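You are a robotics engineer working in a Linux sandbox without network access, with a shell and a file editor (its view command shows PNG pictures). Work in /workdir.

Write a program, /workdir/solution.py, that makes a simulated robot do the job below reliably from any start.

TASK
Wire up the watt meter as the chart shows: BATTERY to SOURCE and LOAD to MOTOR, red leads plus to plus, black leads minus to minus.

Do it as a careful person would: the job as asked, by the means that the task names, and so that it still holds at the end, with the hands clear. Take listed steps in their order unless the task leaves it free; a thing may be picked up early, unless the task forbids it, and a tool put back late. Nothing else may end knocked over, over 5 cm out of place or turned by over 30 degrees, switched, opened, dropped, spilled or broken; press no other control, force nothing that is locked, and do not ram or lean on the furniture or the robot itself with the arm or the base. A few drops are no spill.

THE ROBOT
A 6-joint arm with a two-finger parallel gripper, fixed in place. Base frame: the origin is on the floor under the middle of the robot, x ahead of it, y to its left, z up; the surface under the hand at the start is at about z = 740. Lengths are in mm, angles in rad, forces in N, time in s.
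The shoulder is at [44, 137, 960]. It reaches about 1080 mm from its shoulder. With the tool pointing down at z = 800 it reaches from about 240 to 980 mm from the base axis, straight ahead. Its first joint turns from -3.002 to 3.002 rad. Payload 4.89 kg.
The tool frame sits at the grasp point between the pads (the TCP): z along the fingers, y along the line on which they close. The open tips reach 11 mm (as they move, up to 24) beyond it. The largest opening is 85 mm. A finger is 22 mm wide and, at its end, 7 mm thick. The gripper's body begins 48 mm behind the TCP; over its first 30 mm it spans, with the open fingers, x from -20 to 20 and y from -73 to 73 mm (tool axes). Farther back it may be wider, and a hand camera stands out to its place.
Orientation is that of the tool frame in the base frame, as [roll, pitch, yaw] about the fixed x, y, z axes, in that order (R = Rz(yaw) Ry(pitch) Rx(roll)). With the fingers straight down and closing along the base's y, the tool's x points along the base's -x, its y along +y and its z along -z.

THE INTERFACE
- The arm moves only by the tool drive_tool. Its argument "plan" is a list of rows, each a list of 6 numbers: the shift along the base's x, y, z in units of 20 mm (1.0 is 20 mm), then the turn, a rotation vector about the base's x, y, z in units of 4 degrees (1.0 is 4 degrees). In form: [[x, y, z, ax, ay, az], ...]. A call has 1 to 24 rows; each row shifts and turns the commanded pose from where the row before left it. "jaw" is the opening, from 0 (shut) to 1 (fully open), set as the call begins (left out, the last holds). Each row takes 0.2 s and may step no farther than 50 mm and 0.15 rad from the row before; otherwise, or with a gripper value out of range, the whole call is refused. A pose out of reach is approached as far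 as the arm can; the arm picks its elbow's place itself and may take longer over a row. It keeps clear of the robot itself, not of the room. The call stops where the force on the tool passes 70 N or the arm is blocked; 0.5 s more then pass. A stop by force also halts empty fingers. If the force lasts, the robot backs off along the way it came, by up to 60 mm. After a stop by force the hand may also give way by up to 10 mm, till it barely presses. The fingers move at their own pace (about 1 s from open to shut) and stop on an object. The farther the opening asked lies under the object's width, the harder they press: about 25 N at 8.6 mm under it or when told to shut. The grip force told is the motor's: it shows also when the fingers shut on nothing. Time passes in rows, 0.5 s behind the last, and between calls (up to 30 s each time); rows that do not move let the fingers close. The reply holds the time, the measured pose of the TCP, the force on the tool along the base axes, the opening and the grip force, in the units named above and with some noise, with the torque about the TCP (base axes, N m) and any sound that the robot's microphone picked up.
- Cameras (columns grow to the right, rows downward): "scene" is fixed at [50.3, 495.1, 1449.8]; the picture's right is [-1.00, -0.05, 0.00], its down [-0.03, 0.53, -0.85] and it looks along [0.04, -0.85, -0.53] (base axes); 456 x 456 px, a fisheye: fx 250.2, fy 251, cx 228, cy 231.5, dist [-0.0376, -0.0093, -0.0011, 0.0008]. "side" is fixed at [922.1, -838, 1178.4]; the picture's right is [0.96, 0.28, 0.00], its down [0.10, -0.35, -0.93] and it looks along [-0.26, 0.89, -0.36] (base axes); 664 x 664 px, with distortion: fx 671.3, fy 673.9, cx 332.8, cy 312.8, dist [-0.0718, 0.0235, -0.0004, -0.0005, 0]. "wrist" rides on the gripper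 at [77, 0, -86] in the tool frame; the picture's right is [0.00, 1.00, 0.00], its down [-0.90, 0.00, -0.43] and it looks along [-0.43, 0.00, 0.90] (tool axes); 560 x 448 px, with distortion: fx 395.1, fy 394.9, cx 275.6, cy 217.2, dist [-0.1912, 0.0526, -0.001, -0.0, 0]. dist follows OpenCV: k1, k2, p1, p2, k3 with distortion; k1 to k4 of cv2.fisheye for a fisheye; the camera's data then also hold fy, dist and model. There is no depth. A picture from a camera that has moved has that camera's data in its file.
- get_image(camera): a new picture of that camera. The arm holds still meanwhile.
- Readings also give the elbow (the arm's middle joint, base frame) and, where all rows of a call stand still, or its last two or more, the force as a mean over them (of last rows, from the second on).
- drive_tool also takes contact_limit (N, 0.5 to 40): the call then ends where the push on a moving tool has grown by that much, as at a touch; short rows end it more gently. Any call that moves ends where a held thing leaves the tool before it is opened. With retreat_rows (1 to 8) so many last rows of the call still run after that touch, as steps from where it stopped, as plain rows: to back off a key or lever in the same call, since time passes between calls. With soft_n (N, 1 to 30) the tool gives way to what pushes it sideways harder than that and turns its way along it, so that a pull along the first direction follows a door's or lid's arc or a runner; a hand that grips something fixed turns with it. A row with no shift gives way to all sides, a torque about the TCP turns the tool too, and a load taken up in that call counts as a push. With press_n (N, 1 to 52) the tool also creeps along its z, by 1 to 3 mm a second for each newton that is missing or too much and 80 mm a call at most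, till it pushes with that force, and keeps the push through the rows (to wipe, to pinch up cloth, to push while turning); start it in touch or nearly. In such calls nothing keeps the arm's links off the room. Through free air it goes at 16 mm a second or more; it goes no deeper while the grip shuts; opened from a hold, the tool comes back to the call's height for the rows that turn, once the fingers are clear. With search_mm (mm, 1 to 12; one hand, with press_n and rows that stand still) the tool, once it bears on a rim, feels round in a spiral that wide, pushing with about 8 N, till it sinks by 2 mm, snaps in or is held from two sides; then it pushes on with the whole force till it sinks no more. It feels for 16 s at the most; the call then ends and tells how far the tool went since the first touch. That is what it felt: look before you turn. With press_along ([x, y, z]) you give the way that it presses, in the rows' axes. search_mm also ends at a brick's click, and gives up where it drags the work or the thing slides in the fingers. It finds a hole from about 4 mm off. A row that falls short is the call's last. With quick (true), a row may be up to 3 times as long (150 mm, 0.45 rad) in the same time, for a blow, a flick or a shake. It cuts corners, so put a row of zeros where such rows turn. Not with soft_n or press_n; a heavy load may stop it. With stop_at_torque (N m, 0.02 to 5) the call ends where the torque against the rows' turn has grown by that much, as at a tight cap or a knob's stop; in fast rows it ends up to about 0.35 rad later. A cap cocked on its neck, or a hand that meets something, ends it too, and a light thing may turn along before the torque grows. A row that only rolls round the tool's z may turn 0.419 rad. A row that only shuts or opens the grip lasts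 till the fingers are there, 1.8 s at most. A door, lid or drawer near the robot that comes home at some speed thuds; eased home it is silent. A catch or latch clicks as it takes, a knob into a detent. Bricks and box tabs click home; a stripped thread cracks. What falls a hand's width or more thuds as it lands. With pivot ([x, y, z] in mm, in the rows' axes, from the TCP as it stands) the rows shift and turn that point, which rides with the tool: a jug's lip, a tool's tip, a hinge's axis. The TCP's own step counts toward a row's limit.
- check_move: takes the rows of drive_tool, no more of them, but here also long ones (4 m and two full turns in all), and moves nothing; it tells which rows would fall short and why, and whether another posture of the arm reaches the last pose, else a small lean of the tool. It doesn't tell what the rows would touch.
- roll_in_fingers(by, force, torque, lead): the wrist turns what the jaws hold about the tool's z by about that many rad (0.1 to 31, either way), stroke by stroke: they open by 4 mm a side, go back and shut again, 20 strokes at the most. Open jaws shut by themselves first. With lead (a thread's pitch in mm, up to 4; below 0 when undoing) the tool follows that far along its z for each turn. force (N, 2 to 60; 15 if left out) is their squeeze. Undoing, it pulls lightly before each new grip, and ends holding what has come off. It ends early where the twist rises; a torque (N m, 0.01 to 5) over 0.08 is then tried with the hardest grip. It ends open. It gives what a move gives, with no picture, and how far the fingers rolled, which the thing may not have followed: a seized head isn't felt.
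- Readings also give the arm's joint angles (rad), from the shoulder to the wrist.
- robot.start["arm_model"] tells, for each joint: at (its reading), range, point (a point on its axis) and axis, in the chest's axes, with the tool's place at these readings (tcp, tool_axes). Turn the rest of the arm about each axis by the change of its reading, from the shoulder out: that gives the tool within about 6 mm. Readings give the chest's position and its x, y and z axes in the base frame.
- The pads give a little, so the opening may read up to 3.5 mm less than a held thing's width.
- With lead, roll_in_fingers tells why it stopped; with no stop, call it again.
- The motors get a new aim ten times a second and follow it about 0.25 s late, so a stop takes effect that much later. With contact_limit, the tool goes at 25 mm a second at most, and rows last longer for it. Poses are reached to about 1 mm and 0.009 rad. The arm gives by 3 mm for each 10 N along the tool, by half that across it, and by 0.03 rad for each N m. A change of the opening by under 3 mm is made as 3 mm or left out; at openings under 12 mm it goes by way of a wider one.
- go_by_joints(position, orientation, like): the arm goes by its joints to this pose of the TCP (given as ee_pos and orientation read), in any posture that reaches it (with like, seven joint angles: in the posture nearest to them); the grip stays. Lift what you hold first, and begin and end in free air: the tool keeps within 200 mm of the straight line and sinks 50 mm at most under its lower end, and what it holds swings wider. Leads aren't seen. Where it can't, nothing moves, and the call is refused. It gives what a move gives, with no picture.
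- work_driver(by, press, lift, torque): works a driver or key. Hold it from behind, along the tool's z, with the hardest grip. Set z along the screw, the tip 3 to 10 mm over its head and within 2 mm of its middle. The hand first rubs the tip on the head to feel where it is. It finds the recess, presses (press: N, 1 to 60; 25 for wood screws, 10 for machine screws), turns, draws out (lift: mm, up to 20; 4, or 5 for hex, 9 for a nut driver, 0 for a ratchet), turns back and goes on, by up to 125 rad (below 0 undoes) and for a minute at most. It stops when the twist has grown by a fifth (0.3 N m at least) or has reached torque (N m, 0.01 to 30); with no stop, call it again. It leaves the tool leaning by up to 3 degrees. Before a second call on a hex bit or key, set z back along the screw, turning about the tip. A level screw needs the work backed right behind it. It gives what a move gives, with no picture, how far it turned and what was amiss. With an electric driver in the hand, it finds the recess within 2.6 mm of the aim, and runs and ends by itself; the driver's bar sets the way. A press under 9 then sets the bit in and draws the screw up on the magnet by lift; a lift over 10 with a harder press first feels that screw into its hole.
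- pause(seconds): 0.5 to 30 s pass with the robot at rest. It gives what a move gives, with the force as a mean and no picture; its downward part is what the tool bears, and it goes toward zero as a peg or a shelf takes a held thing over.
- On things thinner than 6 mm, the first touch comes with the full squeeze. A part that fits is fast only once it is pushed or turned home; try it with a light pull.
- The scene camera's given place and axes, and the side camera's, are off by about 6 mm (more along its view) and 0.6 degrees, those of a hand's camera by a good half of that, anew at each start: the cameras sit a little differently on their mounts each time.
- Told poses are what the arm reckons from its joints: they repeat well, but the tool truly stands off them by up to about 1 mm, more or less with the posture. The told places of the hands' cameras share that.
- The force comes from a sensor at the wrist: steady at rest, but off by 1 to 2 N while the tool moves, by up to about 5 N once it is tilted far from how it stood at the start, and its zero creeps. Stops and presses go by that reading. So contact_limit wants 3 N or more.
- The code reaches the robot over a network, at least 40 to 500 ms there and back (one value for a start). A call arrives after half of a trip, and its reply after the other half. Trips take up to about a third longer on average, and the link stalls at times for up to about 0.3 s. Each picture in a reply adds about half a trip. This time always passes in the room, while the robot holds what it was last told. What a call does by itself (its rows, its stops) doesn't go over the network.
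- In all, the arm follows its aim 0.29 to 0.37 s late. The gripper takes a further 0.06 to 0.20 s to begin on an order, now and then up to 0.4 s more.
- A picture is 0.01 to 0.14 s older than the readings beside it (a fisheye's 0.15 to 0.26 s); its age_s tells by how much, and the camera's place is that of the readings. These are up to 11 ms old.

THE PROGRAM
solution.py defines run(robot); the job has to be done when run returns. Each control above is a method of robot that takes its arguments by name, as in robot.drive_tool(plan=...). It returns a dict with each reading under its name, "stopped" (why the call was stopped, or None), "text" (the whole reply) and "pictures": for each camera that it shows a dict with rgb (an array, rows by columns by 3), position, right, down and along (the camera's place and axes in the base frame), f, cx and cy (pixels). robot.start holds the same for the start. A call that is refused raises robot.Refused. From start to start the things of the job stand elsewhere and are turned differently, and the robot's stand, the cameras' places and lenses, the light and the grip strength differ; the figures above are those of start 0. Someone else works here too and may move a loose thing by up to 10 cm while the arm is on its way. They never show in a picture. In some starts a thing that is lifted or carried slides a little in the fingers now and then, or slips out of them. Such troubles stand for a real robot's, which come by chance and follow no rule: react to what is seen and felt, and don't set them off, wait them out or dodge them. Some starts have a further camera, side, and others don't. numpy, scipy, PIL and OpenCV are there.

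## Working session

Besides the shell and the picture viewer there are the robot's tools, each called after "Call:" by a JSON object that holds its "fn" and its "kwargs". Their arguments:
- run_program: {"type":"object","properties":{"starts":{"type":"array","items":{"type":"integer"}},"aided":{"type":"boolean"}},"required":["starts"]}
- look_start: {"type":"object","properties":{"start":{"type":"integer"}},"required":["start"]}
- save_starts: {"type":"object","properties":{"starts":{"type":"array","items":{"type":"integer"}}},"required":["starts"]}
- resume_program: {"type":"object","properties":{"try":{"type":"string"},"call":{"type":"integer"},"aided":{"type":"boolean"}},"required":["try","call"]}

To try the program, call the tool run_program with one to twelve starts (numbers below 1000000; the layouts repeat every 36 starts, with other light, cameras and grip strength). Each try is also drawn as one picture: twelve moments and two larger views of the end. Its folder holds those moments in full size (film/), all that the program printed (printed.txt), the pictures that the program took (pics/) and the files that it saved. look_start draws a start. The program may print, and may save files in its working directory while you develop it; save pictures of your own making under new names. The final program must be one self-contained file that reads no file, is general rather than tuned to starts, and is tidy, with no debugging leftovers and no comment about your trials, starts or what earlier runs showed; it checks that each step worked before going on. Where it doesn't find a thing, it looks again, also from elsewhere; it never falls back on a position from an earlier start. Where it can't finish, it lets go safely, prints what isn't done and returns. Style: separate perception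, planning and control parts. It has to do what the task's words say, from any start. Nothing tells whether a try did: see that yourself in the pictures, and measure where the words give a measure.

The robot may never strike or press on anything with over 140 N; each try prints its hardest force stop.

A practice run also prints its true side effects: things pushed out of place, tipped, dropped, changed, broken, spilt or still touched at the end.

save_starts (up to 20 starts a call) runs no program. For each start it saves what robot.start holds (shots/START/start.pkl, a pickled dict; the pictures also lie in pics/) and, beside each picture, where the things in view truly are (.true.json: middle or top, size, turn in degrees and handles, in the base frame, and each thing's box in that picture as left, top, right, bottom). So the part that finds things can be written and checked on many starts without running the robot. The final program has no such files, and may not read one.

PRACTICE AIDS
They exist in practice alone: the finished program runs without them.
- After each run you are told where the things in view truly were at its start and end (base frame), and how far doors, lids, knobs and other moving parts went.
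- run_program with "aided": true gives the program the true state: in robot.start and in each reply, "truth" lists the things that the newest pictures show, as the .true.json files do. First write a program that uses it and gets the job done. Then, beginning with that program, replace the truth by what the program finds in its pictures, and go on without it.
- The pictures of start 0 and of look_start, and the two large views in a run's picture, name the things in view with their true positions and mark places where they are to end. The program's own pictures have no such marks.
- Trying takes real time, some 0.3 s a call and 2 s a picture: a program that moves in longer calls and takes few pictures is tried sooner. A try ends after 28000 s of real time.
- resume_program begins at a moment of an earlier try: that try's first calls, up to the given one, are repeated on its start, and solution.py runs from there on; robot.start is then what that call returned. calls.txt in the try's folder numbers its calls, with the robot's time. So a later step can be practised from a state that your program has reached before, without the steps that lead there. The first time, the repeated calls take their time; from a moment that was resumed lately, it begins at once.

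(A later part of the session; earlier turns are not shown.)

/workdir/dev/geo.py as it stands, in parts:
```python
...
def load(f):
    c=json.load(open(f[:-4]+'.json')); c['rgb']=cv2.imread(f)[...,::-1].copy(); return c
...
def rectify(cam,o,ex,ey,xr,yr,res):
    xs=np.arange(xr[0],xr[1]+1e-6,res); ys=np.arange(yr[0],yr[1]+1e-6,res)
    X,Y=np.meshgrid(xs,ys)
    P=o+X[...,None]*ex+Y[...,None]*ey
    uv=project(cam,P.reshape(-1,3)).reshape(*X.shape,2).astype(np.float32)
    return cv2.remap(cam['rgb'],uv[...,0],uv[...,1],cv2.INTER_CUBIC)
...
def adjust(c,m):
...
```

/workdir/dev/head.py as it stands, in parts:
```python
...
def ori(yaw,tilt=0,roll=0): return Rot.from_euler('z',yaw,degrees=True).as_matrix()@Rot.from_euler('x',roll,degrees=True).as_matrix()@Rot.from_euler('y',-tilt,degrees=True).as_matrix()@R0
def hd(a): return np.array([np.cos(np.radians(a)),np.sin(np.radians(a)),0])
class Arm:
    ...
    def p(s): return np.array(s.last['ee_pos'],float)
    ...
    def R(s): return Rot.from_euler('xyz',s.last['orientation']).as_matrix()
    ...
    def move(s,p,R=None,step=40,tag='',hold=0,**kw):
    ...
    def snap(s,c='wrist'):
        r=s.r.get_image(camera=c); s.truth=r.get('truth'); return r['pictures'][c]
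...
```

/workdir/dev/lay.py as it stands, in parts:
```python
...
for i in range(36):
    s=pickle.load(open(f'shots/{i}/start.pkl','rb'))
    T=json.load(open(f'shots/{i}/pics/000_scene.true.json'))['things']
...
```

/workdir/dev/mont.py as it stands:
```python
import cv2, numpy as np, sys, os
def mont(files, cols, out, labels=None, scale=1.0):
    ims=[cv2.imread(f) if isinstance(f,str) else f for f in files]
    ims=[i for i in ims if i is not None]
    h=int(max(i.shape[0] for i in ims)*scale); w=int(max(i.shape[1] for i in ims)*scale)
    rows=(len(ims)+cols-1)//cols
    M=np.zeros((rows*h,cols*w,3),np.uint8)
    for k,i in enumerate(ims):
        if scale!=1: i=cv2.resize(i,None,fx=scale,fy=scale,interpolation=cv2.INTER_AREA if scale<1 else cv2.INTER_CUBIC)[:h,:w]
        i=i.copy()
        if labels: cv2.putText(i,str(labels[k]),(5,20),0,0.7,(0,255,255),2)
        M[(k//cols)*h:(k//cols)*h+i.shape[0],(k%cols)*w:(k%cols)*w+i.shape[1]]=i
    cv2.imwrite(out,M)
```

View /workdir/view/a.png

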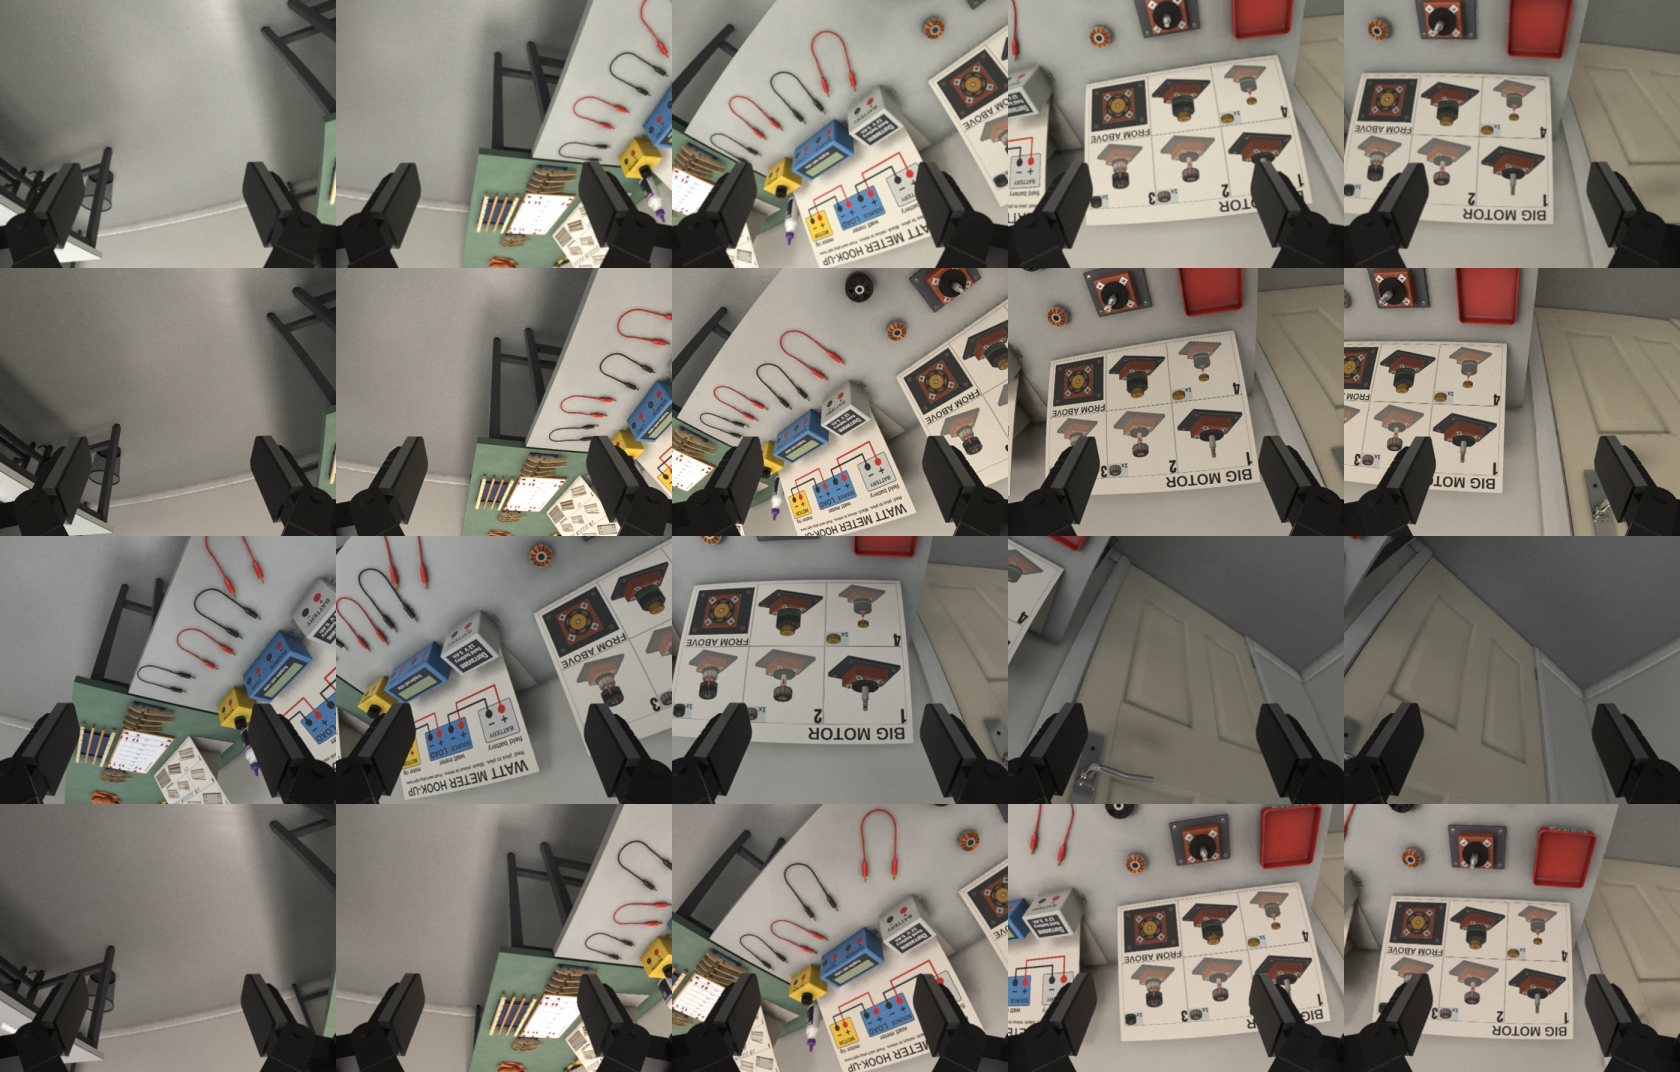

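```bash
cd /workdir; cat > dev/t5.py <<'E'
import sys; sys.path.insert(0,'dev')
from geo import *; from mont import *
m=np.array([0.82,-3.34,3.37,.0098,.0001,.006])
C={int(f[-13:-10]):adjust(load(f),m) for f in sorted(glob.glob('runs/003_start0/pics/*wrist.png'))}
n=np.array([.7071,.7071,0]); u=np.array([.7071,-.7071,0]); z=np.array([0,0,1.])
o=607*u+572.5*n+z*741
ims=[]
for i,h in((2,76),(7,76),(2,85)):
    im=rectify(C[i],o+z*h,u,-n,(-260,260),(-100,20),1/3)[...,::-1].copy()
    for k in range(-260,261,20): cv2.line(im,((k+260)*3,0),((k+260)*3,360),(0,255,255) if k%100 else (0,0,255),1)
    for k in range(-100,21,20): cv2.line(im,(0,(k+100)*3),(1560,(k+100)*3),(0,255,255) if k else (0,0,255),1)
    ims.append(im)
im=np.maximum(rectify(C[12],o,u,-z,(-260,260),(-110,10),1/3)*(np.arange(1561)>1000)[None,:,None],rectify(C[19],o,u,-z,(-260,260),(-110,10),1/3)*(np.arange(1561)<450)[None,:,None])
im=np.maximum(im,rectify(C[14],o,u,-z,(-260,260),(-110,10),1/3)*((np.arange(1561)>450)&(np.arange(1561)<1000))[None,:,None]).astype(np.uint8)[...,::-1].copy()
for k in range(-260,261,20): cv2.line(im,((k+260)*3,0),((k+260)*3,360),(0,255,255) if k%100 else (0,0,255),1)
for k in range(-100,11,20): cv2.line(im,(0,(k+110)*3),(1560,(k+110)*3),(0,255,255) if k else (0,0,255),1)
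ims.append(im)
mont(ims,1,'view/a.png')
c=C[2]; L=np.log(c['rgb']+4.); a=L[...,0]-L[...,1]; b=L[...,2]-L[...,1]
for nm,(x,y) in dict(table=(350,130),blue=(245,200),bluetop=(245,279),yellow=(115,245),lcd=(245,262),label=(180,245),red=(405,138),black=(94,112),gold=(404,161),mat=(15,200),cblue=(250,425),batt=(380,205)).items():
    print(nm,c['rgb'][y,x],round(a[y-1:y+2,x-1:x+2].mean(),2),round(b[y-1:y+2,x-1:x+2].mean(),2))
E
python3 dev/t5.py
```

```text
table [146 150 145] -0.02 -0.03
blue [ 66  90 114] -0.3 0.23
bluetop [ 81 114 150] -0.33 0.27
yellow [216 187  76] 0.15 -0.86
lcd [126 143 114] -0.12 -0.22
label [57 58 59] -0.03 0.02
red [150  48  42] 1.08 -0.13
black [38 39 38] -0.02 -0.03
gold [125 106  66] 0.16 -0.44
mat [113 136 115] -0.18 -0.16
cblue [ 75 118 162] -0.44 0.31
batt [127 128 124] -0.02 -0.04
```

View /workdir/view/a.png

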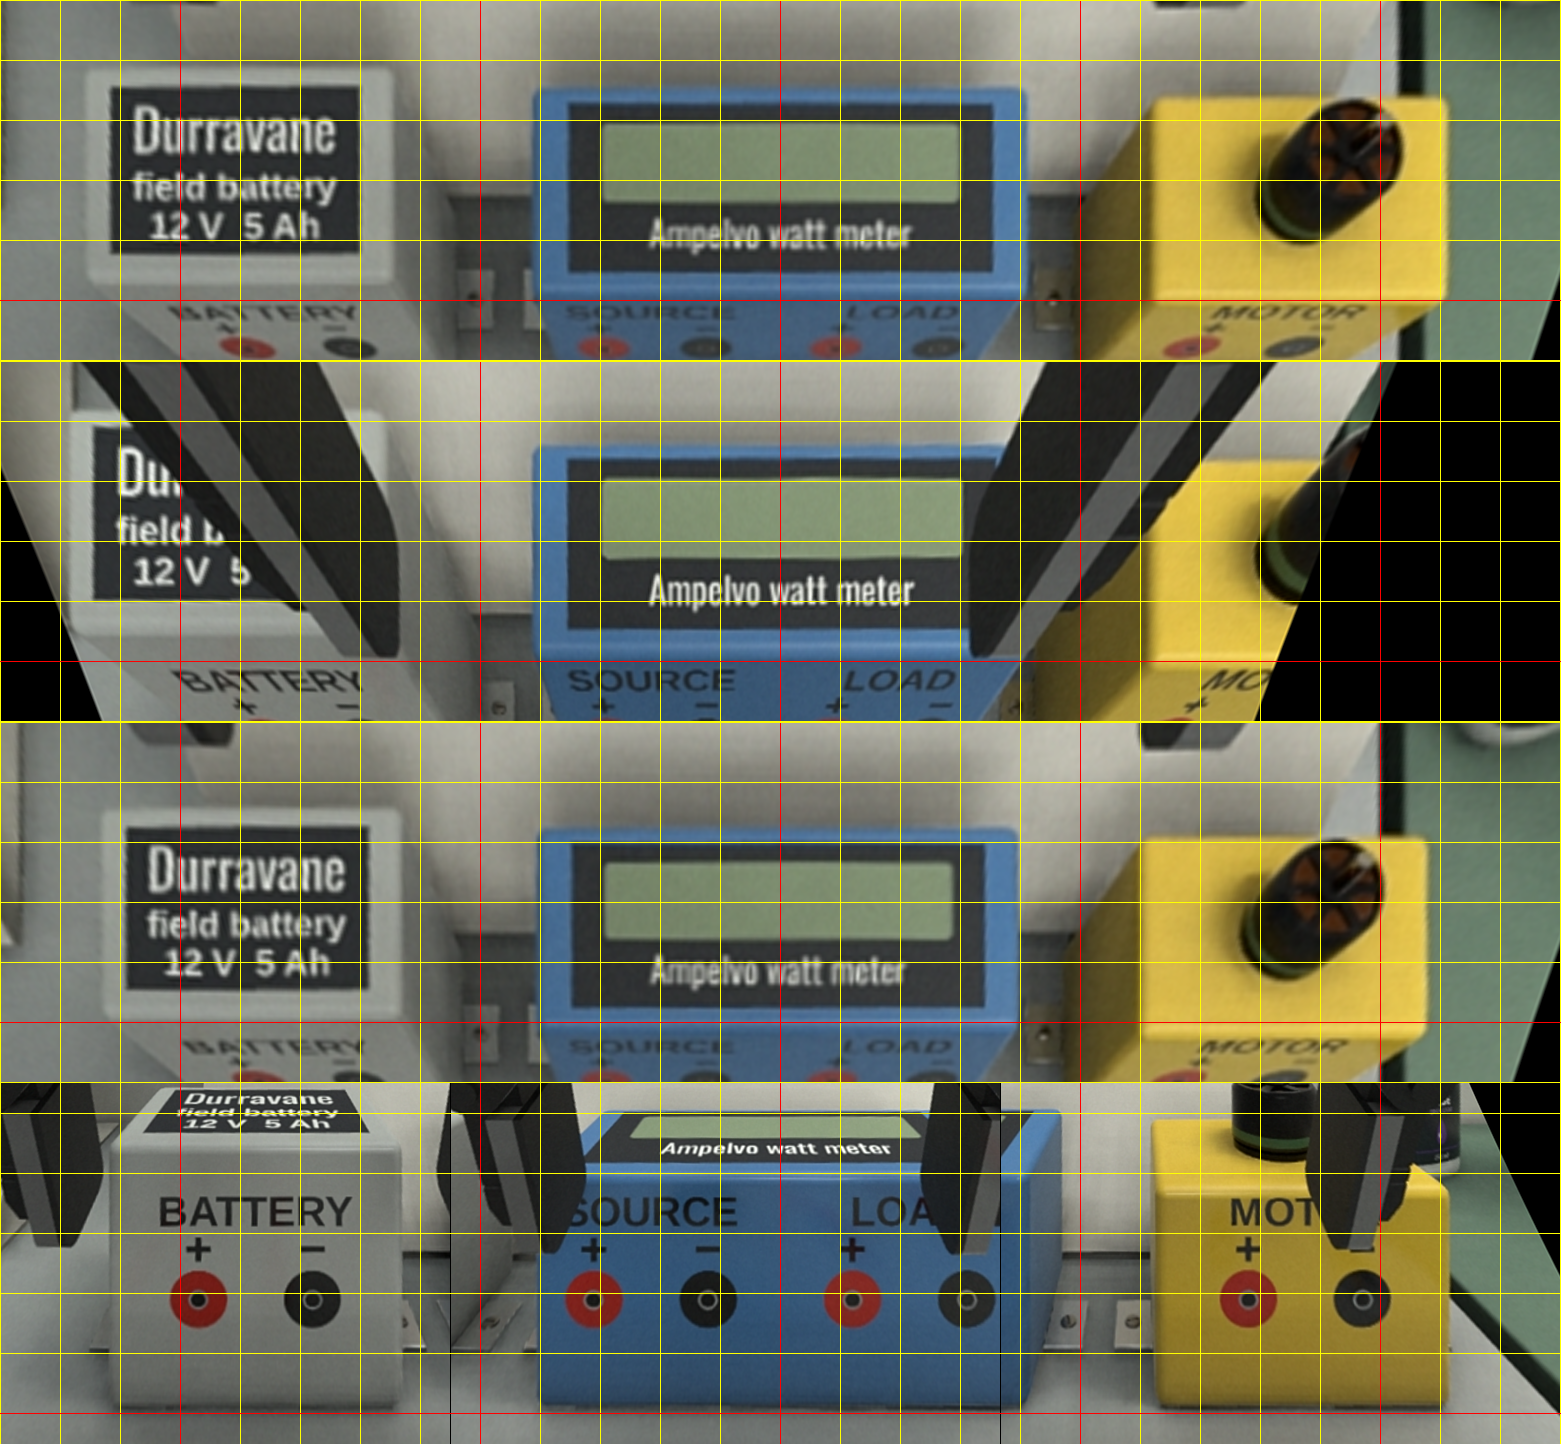

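```bash
cd /workdir; python3 -c "
import sys,glob; sys.path.insert(0,'dev')
from mont import *
f=[f'runs/004_start0/pics/{i:03d}_wrist.png' for i in (32,36,39,44,54,60)]
mont([np.clip(cv2.imread(x)[230:448,225:335]*1.6,0,255).astype(np.uint8) for x in f],6,'view/a.png',[x[-13:-10] for x in f],3)
"
```

```text
(no output)
```

View /workdir/view/a.png

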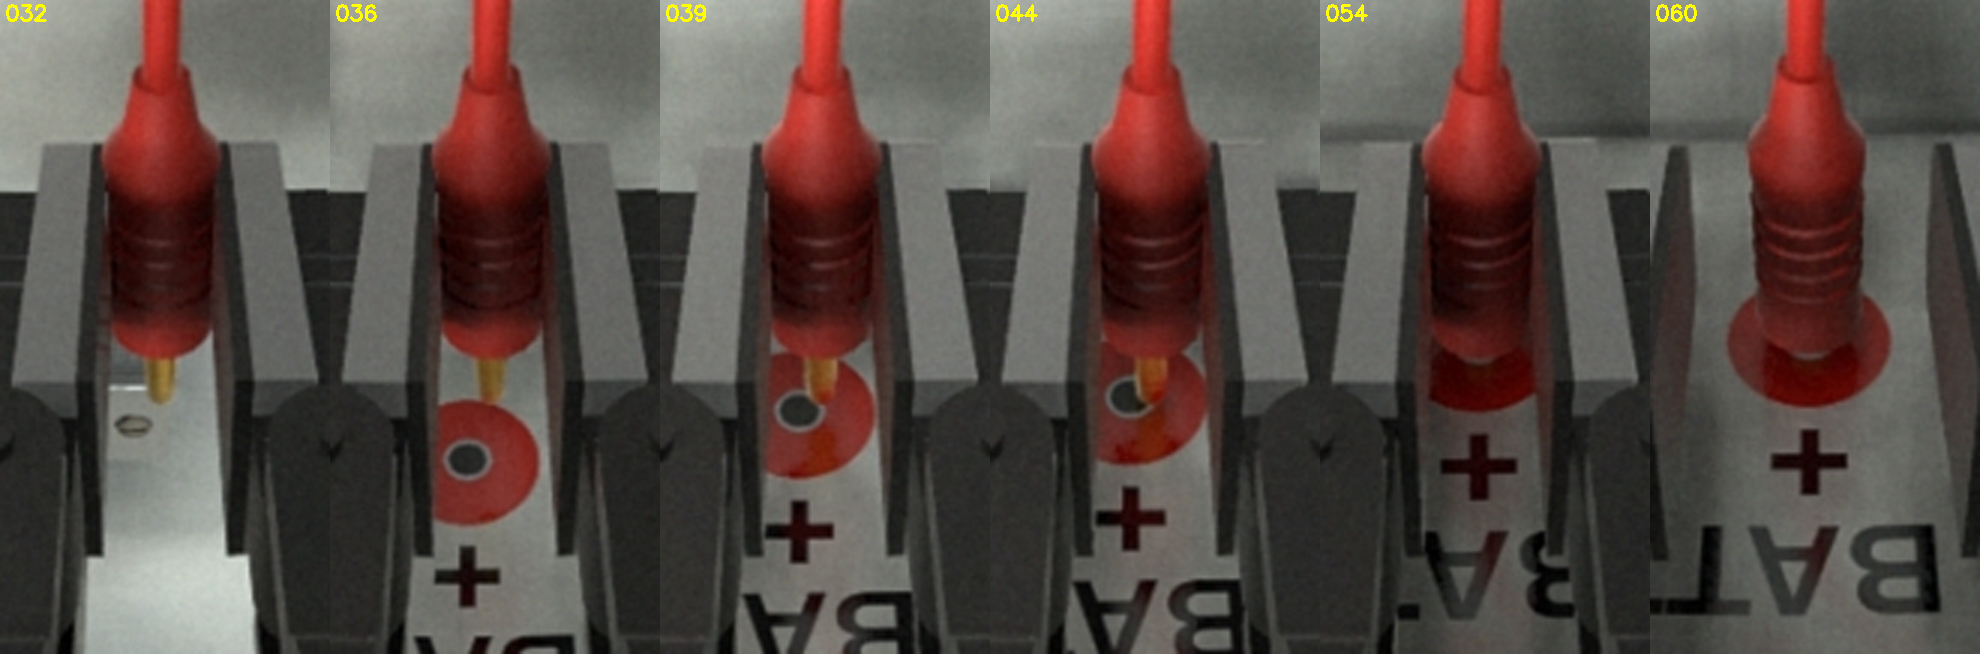

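```bash
cd /workdir; cat dev/head.py > solution.py; cat >> solution.py <<'E'
import sys
def run(robot):
    out=sys.stdout; sys.stdout=open('log.txt','w')
    a=Arm(robot)
    n=hd(45);u=hd(-45)
    d=hd(50); R=ori(50,10); g=np.array([635,99,746.])-5*d; G=np.array([0,0,20.])
    a.move(g-R@G+Z*100,R,jaw=0.3)
    a.move(g-R@G+Z*20,R)
    a.move(g-R@G,step=10,contact_limit=4,tag='down')
    a.move(a.cp,jaw=0,tag='close')
    a.move(a.cp+Z*33,step=10,tag='lift')
    S=np.array([696.6,112.5,779.0])+2.2*u; R=ori(45,10)
    tip=G+31*np.array([-np.cos(.1745),0,np.sin(.1745)])
    a.move(S-n*15-R@tip,R,step=15,tag='pre',hold=2); a.snap()
    a.move(S-n*1-R@tip,R,step=5,tag='pre2',hold=2); a.snap()
    def rep():
        l=a.last; F=np.array(l['force']); t=[x for x in a.truth if 'plug' in x['name']][0]
        print('## cmd %.1f n %.1f u %.1f z %.1f Fn %.1f Fu %.1f Fz %.1f'%(a.cp@n,a.p@n,a.p@u,a.p[2],F@n,F@u,F[2]),round(np.array(t['centre'])@n,1),t['centre'],t['yaw'],t['tilt'],l['grip_width'],l.get('sound'),[k for k in l if 'sound' in k or 'heard' in k])
    for k in range(26):
        a.move(a.cp+n*1.3,step=2,hold=2,tag='in'); a.snap(); rep()
        if np.linalg.norm(a.last['force'])>38: break
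    for k in range(18):
        a.move(a.cp-n*1.3,step=2,hold=2,tag='out'); a.snap(); rep()
    sys.stdout.close(); sys.stdout=out
E
```

```text
(no output)
```

Call:
{"fn": "run_program", "kwargs": {"starts": [0], "aided": true}}

```text
start 0: the program ran to its end; ended at 114 s after 97 calls; force stops 0; side effects: meter red pluga is still touched; picture: runs/006_start0/film.png
truly, at the start (base frame, mm): red test lead middle [606.0, 17.0, 743.0]; red banana plug middle [635.0, 99.0, 746.0], turned -40.0 degrees; red banana plug middle [681.0, 56.0, 746.0], turned -43.0 degrees; black test lead middle [652.0, -122.0, 749.0]; black banana plug middle [713.0, -74.0, 747.0], turned 144.0 degrees; black banana plug middle [721.0, -98.0, 747.0], turned 92.0 degrees; red test lead middle [733.0, -172.0, 743.0]; red banana plug middle [801.0, -119.0, 746.0], turned -74.0 degrees; red banana plug middle [818.0, -179.0, 746.0], turned -74.0 degrees; black test lead middle [872.0, -286.0, 743.0]; black banana plug middle [890.0, -202.0, 746.0], turned -33.0 degrees; black banana plug middle [942.0, -235.0, 746.0], turned -33.0 degrees; copper stator middle [541.0, 223.0, 751.0], turned -45.0 degrees; large motor bell middle [453.0, 141.0, 756.0], turned -45.0 degrees; brass nut middle [368.0, 184.0, 747.0], turned -45.0 degrees; leaflet middle [586.0, 459.0, 873.0], turned -45.0 degrees
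truly, at the end (base frame, mm): red test lead middle [638.0, 24.0, 756.0]; red banana plug middle [684.0, 96.0, 778.0], turned -45.0 degrees; red banana plug middle [704.0, 64.0, 746.0], turned -37.0 degrees; black test lead middle [652.0, -122.0, 749.0]; black banana plug middle [713.0, -74.0, 747.0], turned 144.0 degrees; black banana plug middle [721.0, -98.0, 747.0], turned 92.0 degrees; red test lead middle [733.0, -172.0, 743.0]; red banana plug middle [801.0, -119.0, 746.0], turned -74.0 degrees; red banana plug middle [818.0, -179.0, 746.0], turned -74.0 degrees; black test lead middle [872.0, -286.0, 743.0]; black banana plug middle [890.0, -202.0, 746.0], turned -33.0 degrees; black banana plug middle [942.0, -235.0, 746.0], turned -33.0 degrees; copper stator middle [541.0, 223.0, 751.0], turned -45.0 degrees; large motor bell middle [453.0, 141.0, 756.0], turned -45.0 degrees; wiring chart middle [957.0, 95.0, 873.0], turned -45.0 degrees; brass nut middle [368.0, 184.0, 747.0], turned -45.0 degrees
```

```bash
cd /workdir; grep '##' runs/006_start0/log.txt; grep -v '##' runs/006_start0/log.txt | grep -o "\[['\"].*" | grep -v "^\['mean force: [^']*'\]$" | head
```

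```text
## cmd 537.9 n 537.7 u 414.6 z 798.3 Fn 0.5 Fu -0.5 Fz 0.0 546.6 [680.0, 93.0, 779.0] -45.0 90 12.0 None []
## cmd 539.2 n 538.8 u 414.9 z 798.1 Fn -1.8 Fu 0.4 Fz -0.8 547.3 [681.0, 93.0, 778.0] -45.0 90 12.0 None []
## cmd 540.5 n 539.9 u 415.3 z 797.7 Fn -1.3 Fu 1.5 Fz -1.8 548.7 [682.0, 94.0, 778.0] -45.0 90 12.0 None []
## cmd 541.8 n 540.4 u 415.4 z 797.9 Fn -3.5 Fu 1.6 Fz -2.0 548.7 [682.0, 94.0, 778.0] -45.0 90 12.0 None []
## cmd 543.1 n 541.2 u 415.1 z 797.9 Fn -5.1 Fu 2.8 Fz -2.4 550.1 [683.0, 95.0, 778.0] -45.0 90 12.0 None []
## cmd 544.4 n 542.8 u 415.5 z 798.1 Fn -5.2 Fu 1.8 Fz -2.1 551.5 [684.0, 96.0, 778.0] -45.0 90 12.0 None []
## cmd 545.7 n 544.7 u 415.3 z 798.0 Fn -3.1 Fu 1.3 Fz -2.5 553.0 [685.0, 97.0, 778.0] -45.0 90 12.0 None []
## cmd 547.0 n 545.4 u 415.3 z 798.0 Fn -2.8 Fu 1.6 Fz -2.1 554.4 [686.0, 98.0, 778.0] -45.0 90 12.0 None []
## cmd 548.3 n 546.4 u 415.1 z 797.9 Fn -3.2 Fu 2.6 Fz -2.1 555.8 [687.0, 99.0, 778.0] -45.0 90 12.0 None []
## cmd 549.6 n 547.4 u 415.4 z 798.1 Fn -6.2 Fu 1.6 Fz -1.2 555.8 [687.0, 99.0, 778.0] -45.0 90 12.0 None []
## cmd 550.9 n 547.7 u 415.5 z 798.2 Fn -7.4 Fu 1.1 Fz -1.2 555.8 [687.0, 99.0, 778.0] -45.0 90 12.0 None []
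## cmd 552.2 n 548.3 u 415.4 z 798.0 Fn -9.7 Fu 2.2 Fz 0.6 557.2 [688.0, 100.0, 778.0] -45.0 90 12.0 None []
## cmd 553.5 n 548.8 u 415.4 z 798.2 Fn -11.0 Fu 0.6 Fz -0.6 557.2 [688.0, 100.0, 778.0] -45.0 89 12.0 None []
## cmd 554.8 n 549.7 u 415.5 z 798.4 Fn -14.6 Fu 0.4 Fz 1.9 558.6 [689.0, 101.0, 778.0] -45.0 89 12.0 None []
## cmd 556.1 n 553.0 u 415.5 z 798.0 Fn -7.7 Fu 1.2 Fz 0.5 561.4 [691.0, 103.0, 778.0] -45.0 90 12.0 None ['heard']
## cmd 557.4 n 553.5 u 415.5 z 798.0 Fn -9.1 Fu 2.5 Fz -0.9 561.4 [691.0, 103.0, 778.0] -45.0 90 12.0 None []
## cmd 558.7 n 553.6 u 415.6 z 798.1 Fn -13.2 Fu 0.8 Fz 2.3 561.4 [691.0, 103.0, 778.0] -45.0 89 12.0 None []
## cmd 560.0 n 553.6 u 415.6 z 798.1 Fn -16.9 Fu 0.8 Fz 3.1 561.4 [691.0, 103.0, 778.0] -45.0 89 12.0 None []
## cmd 561.3 n 553.8 u 415.6 z 798.3 Fn -21.2 Fu -0.0 Fz 3.8 561.4 [691.0, 103.0, 778.0] -45.0 89 12.0 None []
## cmd 562.6 n 554.1 u 415.6 z 798.3 Fn -24.7 Fu -0.0 Fz 3.5 562.1 [692.0, 103.0, 778.0] -45.0 90 12.0 None []
## cmd 563.9 n 554.4 u 415.6 z 798.2 Fn -25.9 Fu 2.0 Fz 3.7 562.1 [692.0, 103.0, 778.0] -45.0 90 12.0 None []
## cmd 565.2 n 557.4 u 415.6 z 799.2 Fn -20.0 Fu 0.1 Fz 4.9 561.4 [691.0, 103.0, 778.0] -45.0 90 12.0 None []
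## cmd 566.5 n 557.6 u 415.6 z 799.3 Fn -25.3 Fu -0.4 Fz 3.1 561.4 [691.0, 103.0, 778.0] -45.0 90 12.0 None []
## cmd 567.8 n 557.6 u 415.6 z 799.3 Fn -30.4 Fu -0.8 Fz 6.0 561.4 [691.0, 103.0, 778.0] -45.0 90 12.0 None []
## cmd 569.1 n 557.7 u 415.6 z 799.3 Fn -30.3 Fu -0.5 Fz 6.2 561.4 [691.0, 103.0, 778.0] -45.0 90 12.0 None []
## cmd 570.4 n 557.8 u 415.6 z 799.4 Fn -34.4 Fu -0.3 Fz 6.4 561.4 [691.0, 103.0, 778.0] -45.0 90 12.0 None []
## cmd 569.1 n 557.8 u 415.6 z 799.4 Fn -30.6 Fu -0.4 Fz 5.8 561.4 [691.0, 103.0, 778.0] -45.0 90 12.0 None []
## cmd 567.8 n 557.8 u 415.6 z 799.4 Fn -30.3 Fu -0.6 Fz 5.7 562.1 [692.0, 103.0, 778.0] -45.0 90 12.0 None []
## cmd 566.5 n 557.6 u 415.6 z 799.3 Fn -26.1 Fu -0.6 Fz 5.8 561.4 [691.0, 103.0, 778.0] -45.0 90 12.0 None []
## cmd 565.2 n 557.6 u 415.6 z 799.2 Fn -21.8 Fu -0.8 Fz 5.2 561.4 [691.0, 103.0, 778.0] -45.0 90 12.0 None []
## cmd 563.9 n 557.5 u 415.6 z 799.2 Fn -16.9 Fu 0.1 Fz 2.7 561.4 [691.0, 103.0, 778.0] -45.0 91 12.0 None []
## cmd 562.6 n 557.3 u 415.6 z 799.1 Fn -12.6 Fu 0.4 Fz 1.7 561.4 [691.0, 103.0, 778.0] -45.0 91 12.0 None []
## cmd 561.3 n 557.3 u 415.6 z 799.1 Fn -10.2 Fu 2.5 Fz 1.9 561.4 [691.0, 103.0, 778.0] -45.0 91 12.0 None []
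## cmd 560.0 n 557.3 u 415.6 z 799.0 Fn -6.2 Fu 2.7 Fz 1.2 561.4 [691.0, 103.0, 778.0] -45.0 91 12.0 None []
## cmd 558.7 n 557.1 u 415.6 z 799.0 Fn -2.3 Fu 2.2 Fz 0.6 561.4 [691.0, 103.0, 778.0] -45.0 91 12.0 None []
## cmd 557.4 n 557.0 u 415.6 z 798.9 Fn 1.6 Fu 2.0 Fz -0.7 561.4 [691.0, 103.0, 778.0] -45.0 91 12.0 None []
## cmd 556.1 n 556.9 u 415.6 z 798.9 Fn 5.9 Fu 2.3 Fz -0.9 561.4 [691.0, 103.0, 778.0] -45.0 91 12.0 None []
## cmd 554.8 n 556.1 u 415.4 z 799.0 Fn 6.4 Fu 1.8 Fz -1.0 561.4 [691.0, 103.0, 778.0] -45.0 91 12.0 None []
## cmd 553.5 n 555.4 u 415.4 z 799.1 Fn 8.2 Fu 2.1 Fz -1.2 560.0 [690.0, 102.0, 778.0] -45.0 90 12.0 None []
## cmd 552.2 n 554.7 u 415.4 z 798.9 Fn 8.4 Fu 1.9 Fz -1.3 560.0 [690.0, 102.0, 778.0] -45.0 90 12.0 None []
## cmd 550.9 n 551.0 u 415.5 z 798.9 Fn 2.1 Fu 1.7 Fz 1.1 555.8 [687.0, 99.0, 778.0] -45.0 91 12.0 None []
## cmd 549.6 n 549.7 u 415.4 z 799.0 Fn 3.5 Fu 3.0 Fz -0.1 554.4 [686.0, 98.0, 778.0] -45.0 91 12.0 None []
## cmd 548.3 n 548.5 u 415.4 z 798.9 Fn 3.3 Fu 2.8 Fz -0.7 553.0 [685.0, 97.0, 778.0] -45.0 90 12.0 None []
## cmd 547.0 n 547.1 u 415.3 z 799.0 Fn 3.5 Fu 3.1 Fz -1.1 551.5 [684.0, 96.0, 778.0] -45.0 90 12.0 None []
['mean force: [-4.79, -6.29, 0.65]', 'heard: snap']
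```

```bash
cd /workdir; mkdir -p src; cat > src/00_head.py <<'E'
"""Wire up the watt meter: BATTERY to SOURCE and LOAD to MOTOR, red on plus, black on minus.

The program finds the three boxes, measures their sockets with the hand camera (calibrating that
camera on the way) and then repeats: look at the leads, choose a plug and its socket, pick the plug
up, push it home.  It ends when a fresh look shows every lead between its two sockets.

Lengths are in mm, forces in N, angles in degrees.  The bench frame has its origin on the bench top
under the middle of the meter's front; x runs to the right along the row of boxes, y into the
sockets, z up.  A heading is an angle about z, counted from y towards -x.
"""
import itertools
from dataclasses import dataclass, field
from functools import cached_property

import cv2
import numpy as np
from scipy.optimize import least_squares
from scipy.spatial.transform import Rotation

# ======================================================================================
# The things of the job
# ======================================================================================

X, Y, Z = np.eye(3)
BENCH_HEIGHT = 740.0

SOCKETS = {"BATTERY +": -194, "BATTERY -": -156, "SOURCE +": -62, "SOURCE -": -24,
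           "LOAD +": 24, "LOAD -": 62, "MOTOR +": 156, "MOTOR -": 194}    # x of each socket
SOCKET_HEIGHT = 38.0
SOCKET_RADIUS = 9.5
CHART = [("BATTERY +", "SOURCE +"), ("BATTERY -", "SOURCE -"),
         ("LOAD +", "MOTOR +"), ("LOAD -", "MOTOR -")]                     # left end, right end

METER_HEIGHT = 80.0
BOXES = [((-223, 0, 0), (-127, 70, 90)), ((-81, 0, 0), (81, 70, METER_HEIGHT)),
         ((127, 0, 0), (223, 70, 76)), ((156, 15, 76), (194, 53, 125))]    # opposite corners

PIN, GRIP_END, PLUG_LENGTH = 14.0, 44.0, 54.0    # from the pin's tip: grip starts, taper starts, end
PIN_RADIUS, PLUG_RADIUS, TAIL_RADIUS, CABLE_RADIUS = 2.0, 6.0, 3.0, 2.0
CABLE_LENGTH = 250.0


def colour_of(socket):
    return "red" if socket.endswith("+") else "black"


# ======================================================================================
# Geometry
# ======================================================================================

def unit(v):
    return v / np.linalg.norm(v, axis=-1, keepdims=True)


def turn(axis, degrees):
    return Rotation.from_rotvec(np.radians(degrees) * np.asarray(axis, float)).as_matrix()


def direction(heading, pitch=0.0):
    return turn(Z, heading) @ turn(X, pitch) @ Y


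def grid(*ranges):
    """All combinations of the given values, with the coordinates in the last axis."""
    return np.stack(np.meshgrid(*ranges, indexing="ij"), -1).astype(float)


@dataclass
class Pose:
    p: np.ndarray = field(default_factory=lambda: np.zeros(3))
    R: np.ndarray = field(default_factory=lambda: np.eye(3))

    def __matmul__(self, other):
        if isinstance(other, Pose):
            return Pose(self.p + self.R @ other.p, self.R @ other.R)
        return np.asarray(other, float) @ self.R.T + self.p

    @property
    def inverse(self):
        return Pose(-self.p @ self.R, self.R.T)

    def shifted(self, by):
        return Pose(self.p + by, self.R)

    def way_to(self, other):
        """The shift and the rotation vector (rad) that lead from this pose to the other."""
        return other.p - self.p, Rotation.from_matrix(other.R @ self.R.T).as_rotvec()


def hand_axes(heading=0.0, tilt=0.0, roll=0.0):
    """Fingers down, camera behind them; tilt swings the finger tips ahead, roll to the right."""
    return turn(Z, heading) @ turn(Y, -roll) @ turn(X, tilt) @ np.array([-Y, -X, -Z]).T


E
cat > src/10_view.py <<'E'
# ======================================================================================
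# Perception: pictures
# ======================================================================================

def ramp(values, low, high):
    return np.clip((values - low) / (high - low), 0, 1)


class Colours:
    """Colour maps of one picture, freed of its colour cast."""

    def __init__(self, rgb):
        rgb = cv2.GaussianBlur(np.asarray(rgb, np.float32), (0, 0), 0.6)
        pixels = rgb[::4, ::4].reshape(-1, 3) + 4
        pixels = pixels[pixels.sum(1) > 0.45 * np.percentile(pixels.sum(1), 90)]
        chroma, cast = np.log(pixels / pixels[:, 1:2]), np.zeros(3)
        for limit in (0.4, 0.2, 0.1):
            grey = np.linalg.norm(chroma - cast, axis=1) < limit
            cast = np.median(chroma[grey], axis=0) if grey.any() else cast
        self.rgb = (rgb * 140 / (np.exp(cast) * np.median(pixels[:, 1]))).astype(np.float32)
        self.r, self.g, self.b = cv2.split(self.rgb)

    @cached_property
    def red(self):
        return ramp((self.r - np.maximum(self.g, self.b)) / (self.r + 10), 0.12, 0.45)

    @cached_property
    def gold(self):
        return ramp((np.minimum(self.r, self.g) - self.b) / (self.r + 10), 0.07, 0.27)

    @cached_property
    def blue(self):
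        return ramp((self.b - self.r) / (self.b + 10), 0.12, 0.3)

    @cached_property
    def black(self):
        value = self.rgb.max(2)
        surround = cv2.morphologyEx(cv2.blur(value, (3, 3)), cv2.MORPH_CLOSE, np.ones((45, 45), np.uint8))
        return ramp(value / (cv2.blur(surround, (15, 15)) + 1), 0.75, 0.42) * (1 - self.red)


class View:
    """A picture with its camera's place in a chosen frame; mount corrects that place."""

    def __init__(self, picture, frame=Pose(), mount=np.zeros(6)):
        self.picture = picture
        axes = np.array([picture["right"], picture["down"], picture["along"]], float).T
        told = Pose(np.array(picture["position"], float), Rotation.from_matrix(axes).as_matrix())
        self.pose = frame.inverse @ told @ Pose(mount[:3], Rotation.from_rotvec(mount[3:]).as_matrix())
        self.focal = np.array([picture["f"], picture.get("fy", picture["f"])], float)
        self.centre = np.array([picture["cx"], picture["cy"]], float)
        self.dist = np.pad(np.array(picture.get("dist", []), float), (0, 5))
        self.size = np.array(np.shape(picture["rgb"])[1::-1])

    @cached_property
    def colours(self):
        return Colours(self.picture["rgb"])

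    def project(self, points):
        x, y, z = np.moveaxis(self.pose.inverse @ points, -1, 0)
        k = self.dist
        if self.picture.get("model") == "fisheye":
            radius = np.hypot(x, y) + 1e-9
            angle = np.arctan2(radius, z)
            scale = angle * np.polyval([k[3], k[2], k[1], k[0], 1], angle ** 2) / radius
            flat = np.stack([x * scale, y * scale], -1)
        else:
            x, y = x / np.maximum(z, 1), y / np.maximum(z, 1)
            rr = x * x + y * y
            scale = np.polyval([k[4], k[1], k[0], 1], np.minimum(rr, 2))
            flat = np.stack([x * scale + 2 * k[2] * x * y + k[3] * (rr + 2 * x * x),
                             y * scale + 2 * k[3] * x * y + k[2] * (rr + 2 * y * y)], -1)
        return np.where((z > 1)[..., None], flat * self.focal + self.centre, -1e3)

    def shows(self, points, margin=5):
        pixels = self.project(points)
        return np.all((pixels > margin) & (pixels < self.size - 1 - margin), axis=-1)

    def sample(self, image, points):
        return pixel_values(image, self.project(points))


def pixel_values(image, pixels):
    """Interpolated values of an image at pixels of any shape; zero outside of it."""
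    count, width = pixels.size // 2, 512
    flat = np.zeros((-(-max(count, 1) // width) * width, 2), np.float32)
    flat[:count] = np.clip(pixels.reshape(-1, 2), -1e4, 1e4)
    values = cv2.remap(image, flat.reshape(-1, width, 2), None, cv2.INTER_LINEAR)
    return values.reshape(len(flat), -1)[:count].reshape(pixels.shape[:-1] + image.shape[2:])


E
cat > src/20_station.py <<'E'
# ======================================================================================
# Perception: the boxes and their sockets
# ======================================================================================

def placed(points, places):
    """Points of the bench frame in the base frame, for each of the places (x, y, heading)."""
    angle = np.radians(places[..., 2:3])
    cos, sin = np.cos(angle), np.sin(angle)
    x = places[..., 0:1] + cos * points[:, 0] - sin * points[:, 1]
    y = places[..., 1:2] + sin * points[:, 0] + cos * points[:, 1]
    return np.stack([x, y, np.broadcast_to(BENCH_HEIGHT + points[:, 2], x.shape)], -1)


def bench_frame(place, height=BENCH_HEIGHT):
    return Pose(np.array([place[0], place[1], height]), turn(Z, place[2]))


def find_meter(view):
    """Place (x, y, heading) of a blue box with a label on its top and a yellow box to its right."""
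    top = [METER_HEIGHT]
    rim = np.vstack([grid([-75, 75], [10, 25, 45, 60], top).reshape(-1, 3),
                     grid(range(-60, 61, 20), [2], top).reshape(-1, 3)])
    label = grid(range(-56, 57, 16), [20, 36, 52], top).reshape(-1, 3)
    motor = grid([137, 148, 202, 213], [8, 24, 40], top).reshape(-1, 3)
    blue, gold = view.colours.blue, view.colours.gold

    def best(places):
        places = places.reshape(-1, 3)
        outline = view.sample(blue, placed(rim, places)).mean(1) - view.sample(blue, placed(label, places)).mean(1)
        score = outline * view.sample(gold, placed(motor, places)).mean(1)
        return places[score.argmax()], score.max()

    spots = grid(range(-1100, 1101, 8), range(-1100, 1101, 8), [BENCH_HEIGHT + METER_HEIGHT]).reshape(-1, 3)
    spots = spots[(view.sample(blue, spots) > 0.5) & (np.hypot(spots[:, 0], spots[:, 1]) > 350)]
    if not len(spots):
        return None
    places = spots[:, None] * [1, 1, 0] + np.arange(0, 360, 6)[:, None] * Z
    places = places[view.sample(gold, placed(motor[::4], places)).max(-1) > 0.5]
    if not len(places):
        return None
    place, score = best(best(places)[0] + grid(range(-12, 13, 3), range(-12, 13, 3), range(-5, 6)))
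    return place if score > 0.5 else None


def find_socket_row(view, place):
    """The place near the given one at which the four plus sockets fall on red discs."""
    angles = np.radians(range(0, 360, 45))
    ring = np.outer(np.cos(angles), X) + np.outer(np.sin(angles), Z)
    centres = [x * X + SOCKET_HEIGHT * Z for name, x in SOCKETS.items() if colour_of(name) == "red"]
    points = np.vstack([centre + radius * ring for centre in centres for radius in (6.5, 13)])
    score = 0
    for reach, step in ((40, 4), (4, 1)):
        shifts = np.arange(-reach, reach + 1, step)
        places = (place + grid(shifts, shifts, shifts / 5)).reshape(-1, 3)
        red = view.sample(view.colours.red, placed(points, places)).reshape(len(places), 4, 2, -1).mean(-1)
        contrast = red[..., 0] - red[..., 1]
        index = contrast.mean(1).argmax()
        place, score = places[index], contrast[index].min()
    return place if score > 0.3 else None


def find_disc(view, centre, spokes=range(0, 360, 6), reach=3.5):
    """Centre of a socket's disc on the boxes' front, from its edge along the given spokes."""
    angles = np.radians(spokes)
    outward = np.outer(np.cos(angles), X) + np.outer(np.sin(angles), Z)
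    design = np.c_[outward[:, 0], outward[:, 2], np.ones(len(angles))]
    for span in (reach, 1.5):
        radii = SOCKET_RADIUS + np.arange(-span - 0.5, span + 0.55, 0.1)
        points = centre + outward[:, None] * radii[:, None]
        if not view.shows(points).all():
            return None
        profile = view.sample(view.colours.rgb, points)
        rise = (profile[:, 10:] - profile[:, :-10]) @ unit(np.median(profile[:, -1] - profile[:, 0], axis=0) + 1e-6)
        edge = radii[5:-5][rise.argmax(1)] - SOCKET_RADIUS
        fit = least_squares(lambda v: np.r_[design @ v - edge, v[2]], np.zeros(3), loss="cauchy", f_scale=0.25)
        centre = centre + fit.x[0] * X + fit.x[1] * Z
    agree = (np.abs(fit.fun[:-1]) < 0.5) & (rise.max(1) > 5)
    return centre if agree.mean() > 0.75 and abs(fit.x[2]) < 0.8 else None


class Station:
    """The bench frame, the sockets in it and the hand camera's mount, fitted to all sightings."""

    def __init__(self, place):
        self.values = np.r_[place, BENCH_HEIGHT, np.zeros(6), np.zeros(3 * len(SOCKETS))]
        self.sightings = []
        self.frame, self.mount, self.sockets = self.unpack(self.values)

    @staticmethod
    def unpack(values):
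        offsets = values[10:].reshape(-1, 3)
        sockets = {name: x * X + SOCKET_HEIGHT * Z + offset for (name, x), offset in zip(SOCKETS.items(), offsets)}
        return bench_frame(values[:3], values[3]), values[4:10], sockets

    def view(self, picture):
        return View(picture, self.frame, self.mount)

    def add(self, picture):
        view = self.view(picture)
        discs = {name: find_disc(view, centre) for name, centre in self.sockets.items()}
        pixels = {name: view.project(disc) for name, disc in discs.items() if disc is not None}
        if pixels:
            self.sightings.append((picture, pixels))
            self.values = least_squares(self.misfit, self.values, loss="soft_l1", x_scale="jac").x
            self.frame, self.mount, self.sockets = self.unpack(self.values)

    def misfit(self, values):
        frame, mount, sockets = self.unpack(values)
        errors = [View(picture, frame, mount).project([sockets[name] for name in pixels]) - list(pixels.values())
                  for picture, pixels in self.sightings]
        return np.r_[np.vstack(errors).ravel() / 0.5, (values[3] - BENCH_HEIGHT) / 1.5,
                     mount[:3] / 3, mount[3:] / 0.008, values[10:] / 0.3]

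    def is_measured(self):
        return all(sum(name in pixels for _, pixels in self.sightings) >= 2 for name in SOCKETS)


E
cat > dev/build.sh <<'E'
#!/bin/bash
# build.sh [extra dev files...]: concatenates the parts into solution.py
cd /workdir; cat src/*.py > dev/core.py; cat dev/core.py "$@" > solution.py; python3 -m py_compile solution.py
E
chmod +x dev/build.sh; dev/build.sh; cat > dev/t6.py <<'E'
import sys,pickle,time,glob; sys.path.insert(0,'dev')
from core import *
from geo import load
np.set_printoptions(suppress=True,precision=0,linewidth=200)
t=time.time()
for i in range(36):
    s=pickle.load(open(f'shots/{i}/start.pkl','rb'))
    print(i,[find_meter(View(p)) for k,p in s['pictures'].items()].__repr__().replace('array',''))
print(time.time()-t)
for d in sorted(glob.glob('runs/005*')):
    print(d[-2:],[find_meter(View(load(f))) for f in sorted(glob.glob(d+'/pics/*.png'))].__repr__().replace('array',''))
E
python3 dev/t6.py
```

```text
0 [([841., -28., 311.]), None, ([833., -26., 314.])]
1 [([831., -73., 317.]), None, ([809., -52., 316.])]
2 [([865., -49., 314.]), None, ([873., -42., 316.])]
3 [([852., -31., 312.]), None, ([828., -41., 315.])]
4 [([817., -92., 315.]), None, ([827., -89., 312.])]
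5 [([ 879., -111.,  316.]), None, ([ 862., -132.,  313.])]
6 [([868.,  20., 315.]), None, ([863.,  12., 312.])]
7 [([ 828., -103.,  316.]), None, ([833., -97., 315.])]
8 [([ 836., -103.,  314.]), ([ 839., -100.,  322.]), ([847., -76., 317.])]
9 [([807., -79., 315.]), None, ([ 830., -105.,  314.])]
10 [([820., -92., 315.]), None, ([ 828., -100.,  313.])]
11 [([ 830., -108.,  316.]), None, ([838., -98., 313.])]
12 [([ 481., -652.,  271.]), ([ 468., -607.,  267.]), ([ 457., -609.,  268.])]
13 [([ 844., -100.,  321.]), None, ([ 833., -100.,  313.])]
14 [([ 836., -100.,  316.]), ([826., -96., 315.]), ([833., -87., 314.])]
15 [([ 500., -664.,  274.]), None, ([ 460., -615.,  270.])]
16 [([604., 471.,  -1.]), None, ([609., 468.,  -1.])]
17 [([860.,  -4., 315.]), ([836., -27., 321.]), ([836., -55., 313.])]
18 [([801.,  15., 313.]), None, ([790.,   4., 314.])]
19 [None, None, ([ 868., -124.,  314.])]
20 [([857., -65., 315.]), None, ([873., -55., 315.])]
21 [None, None, ([609., 479.,  -2.])]
22 [([620., 479.,   1.]), ([610., 455.,   7.]), ([644., 446.,  -1.])]
23 [([788.,  -1., 316.]), None, ([793.,   9., 313.])]
24 [([543., 468.,   0.]), None, ([575., 457., 359.])]
25 [([852.,   4., 315.]), None, ([873.,   4., 314.])]
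26 [([761., -20., 315.]), ([761., -28., 323.]), ([756., -33., 313.])]
27 [([828., -28., 312.]), None, ([841., -36., 314.])]
28 [([ 868., -137.,  314.]), None, ([ 873., -148.,  316.])]
29 [([876., -55., 314.]), None, ([857., -68., 313.])]
30 [([879.,  17., 317.]), ([862.,  17., 311.]), ([868.,   1., 313.])]
31 [None, None, ([556., 465.,  -2.])]
32 [([876., -52., 314.]), None, ([860., -66., 314.])]
33 [([564., 473.,   0.]), None, ([567., 468.,   0.])]
34 [([772.,  -9., 317.]), None, ([766., -17., 314.])]
35 [([833., -89., 313.]), None, ([ 841., -105.,  312.])]
4.962806701660156
37 [None, ([801., -84., 314.]), None, None, ([783., -71., 317.]), ([785., -63., 313.]), None, None]
39 [([815., -44., 313.]), ([833., -38., 314.]), None, None, None, ([825., -28., 314.]), None, None]
41 [([ 871., -143.,  314.]), ([ 876., -124.,  316.]), None, None, None, ([ 865., -132.,  318.]), None, None]
44 [([844., -97., 314.]), ([839., -84., 315.]), None, None, None, ([ 817., -101.,  314.]), None, None]
48 [([ 468., -610.,  271.]), ([ 468., -615.,  269.]), None, ([ 473., -609.,  269.]), ([ 469., -606.,  267.]), None, None, None]
51 [([ 468., -618.,  271.]), ([ 471., -607.,  273.]), None, ([ 471., -618.,  270.]), ([ 474., -614.,  267.]), None, None, None]
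52 [([612., 484.,  -2.]), ([612., 457.,  -1.]), ([612., 479.,  -2.]), ([607., 474.,   5.]), ([607., 474.,   5.]), ([607., 474.,   5.]), ([607., 474.,   5.]), ([607., 474.,   5.])]
54 [([807.,  14., 317.]), ([807.,  20., 316.]), None, None, None, ([796.,   9., 314.]), None, None]
57 [None, ([604., 487.,  -1.]), None, None, None, None, None, None]
60 [([577., 508.,  -3.]), ([564., 460.,   0.]), None, ([556., 466.,   4.]), ([558., 466.,   4.]), ([558., 466.,   4.]), ([556., 466.,   4.]), ([558., 466.,   4.])]
65 [([855., -60., 315.]), ([860., -74., 314.]), None, None, None, ([868., -66., 313.]), None, None]
69 [([543., 476., 358.]), ([559., 468., 356.]), None, None, ([551., 468., 355.]), None, None, None]
```

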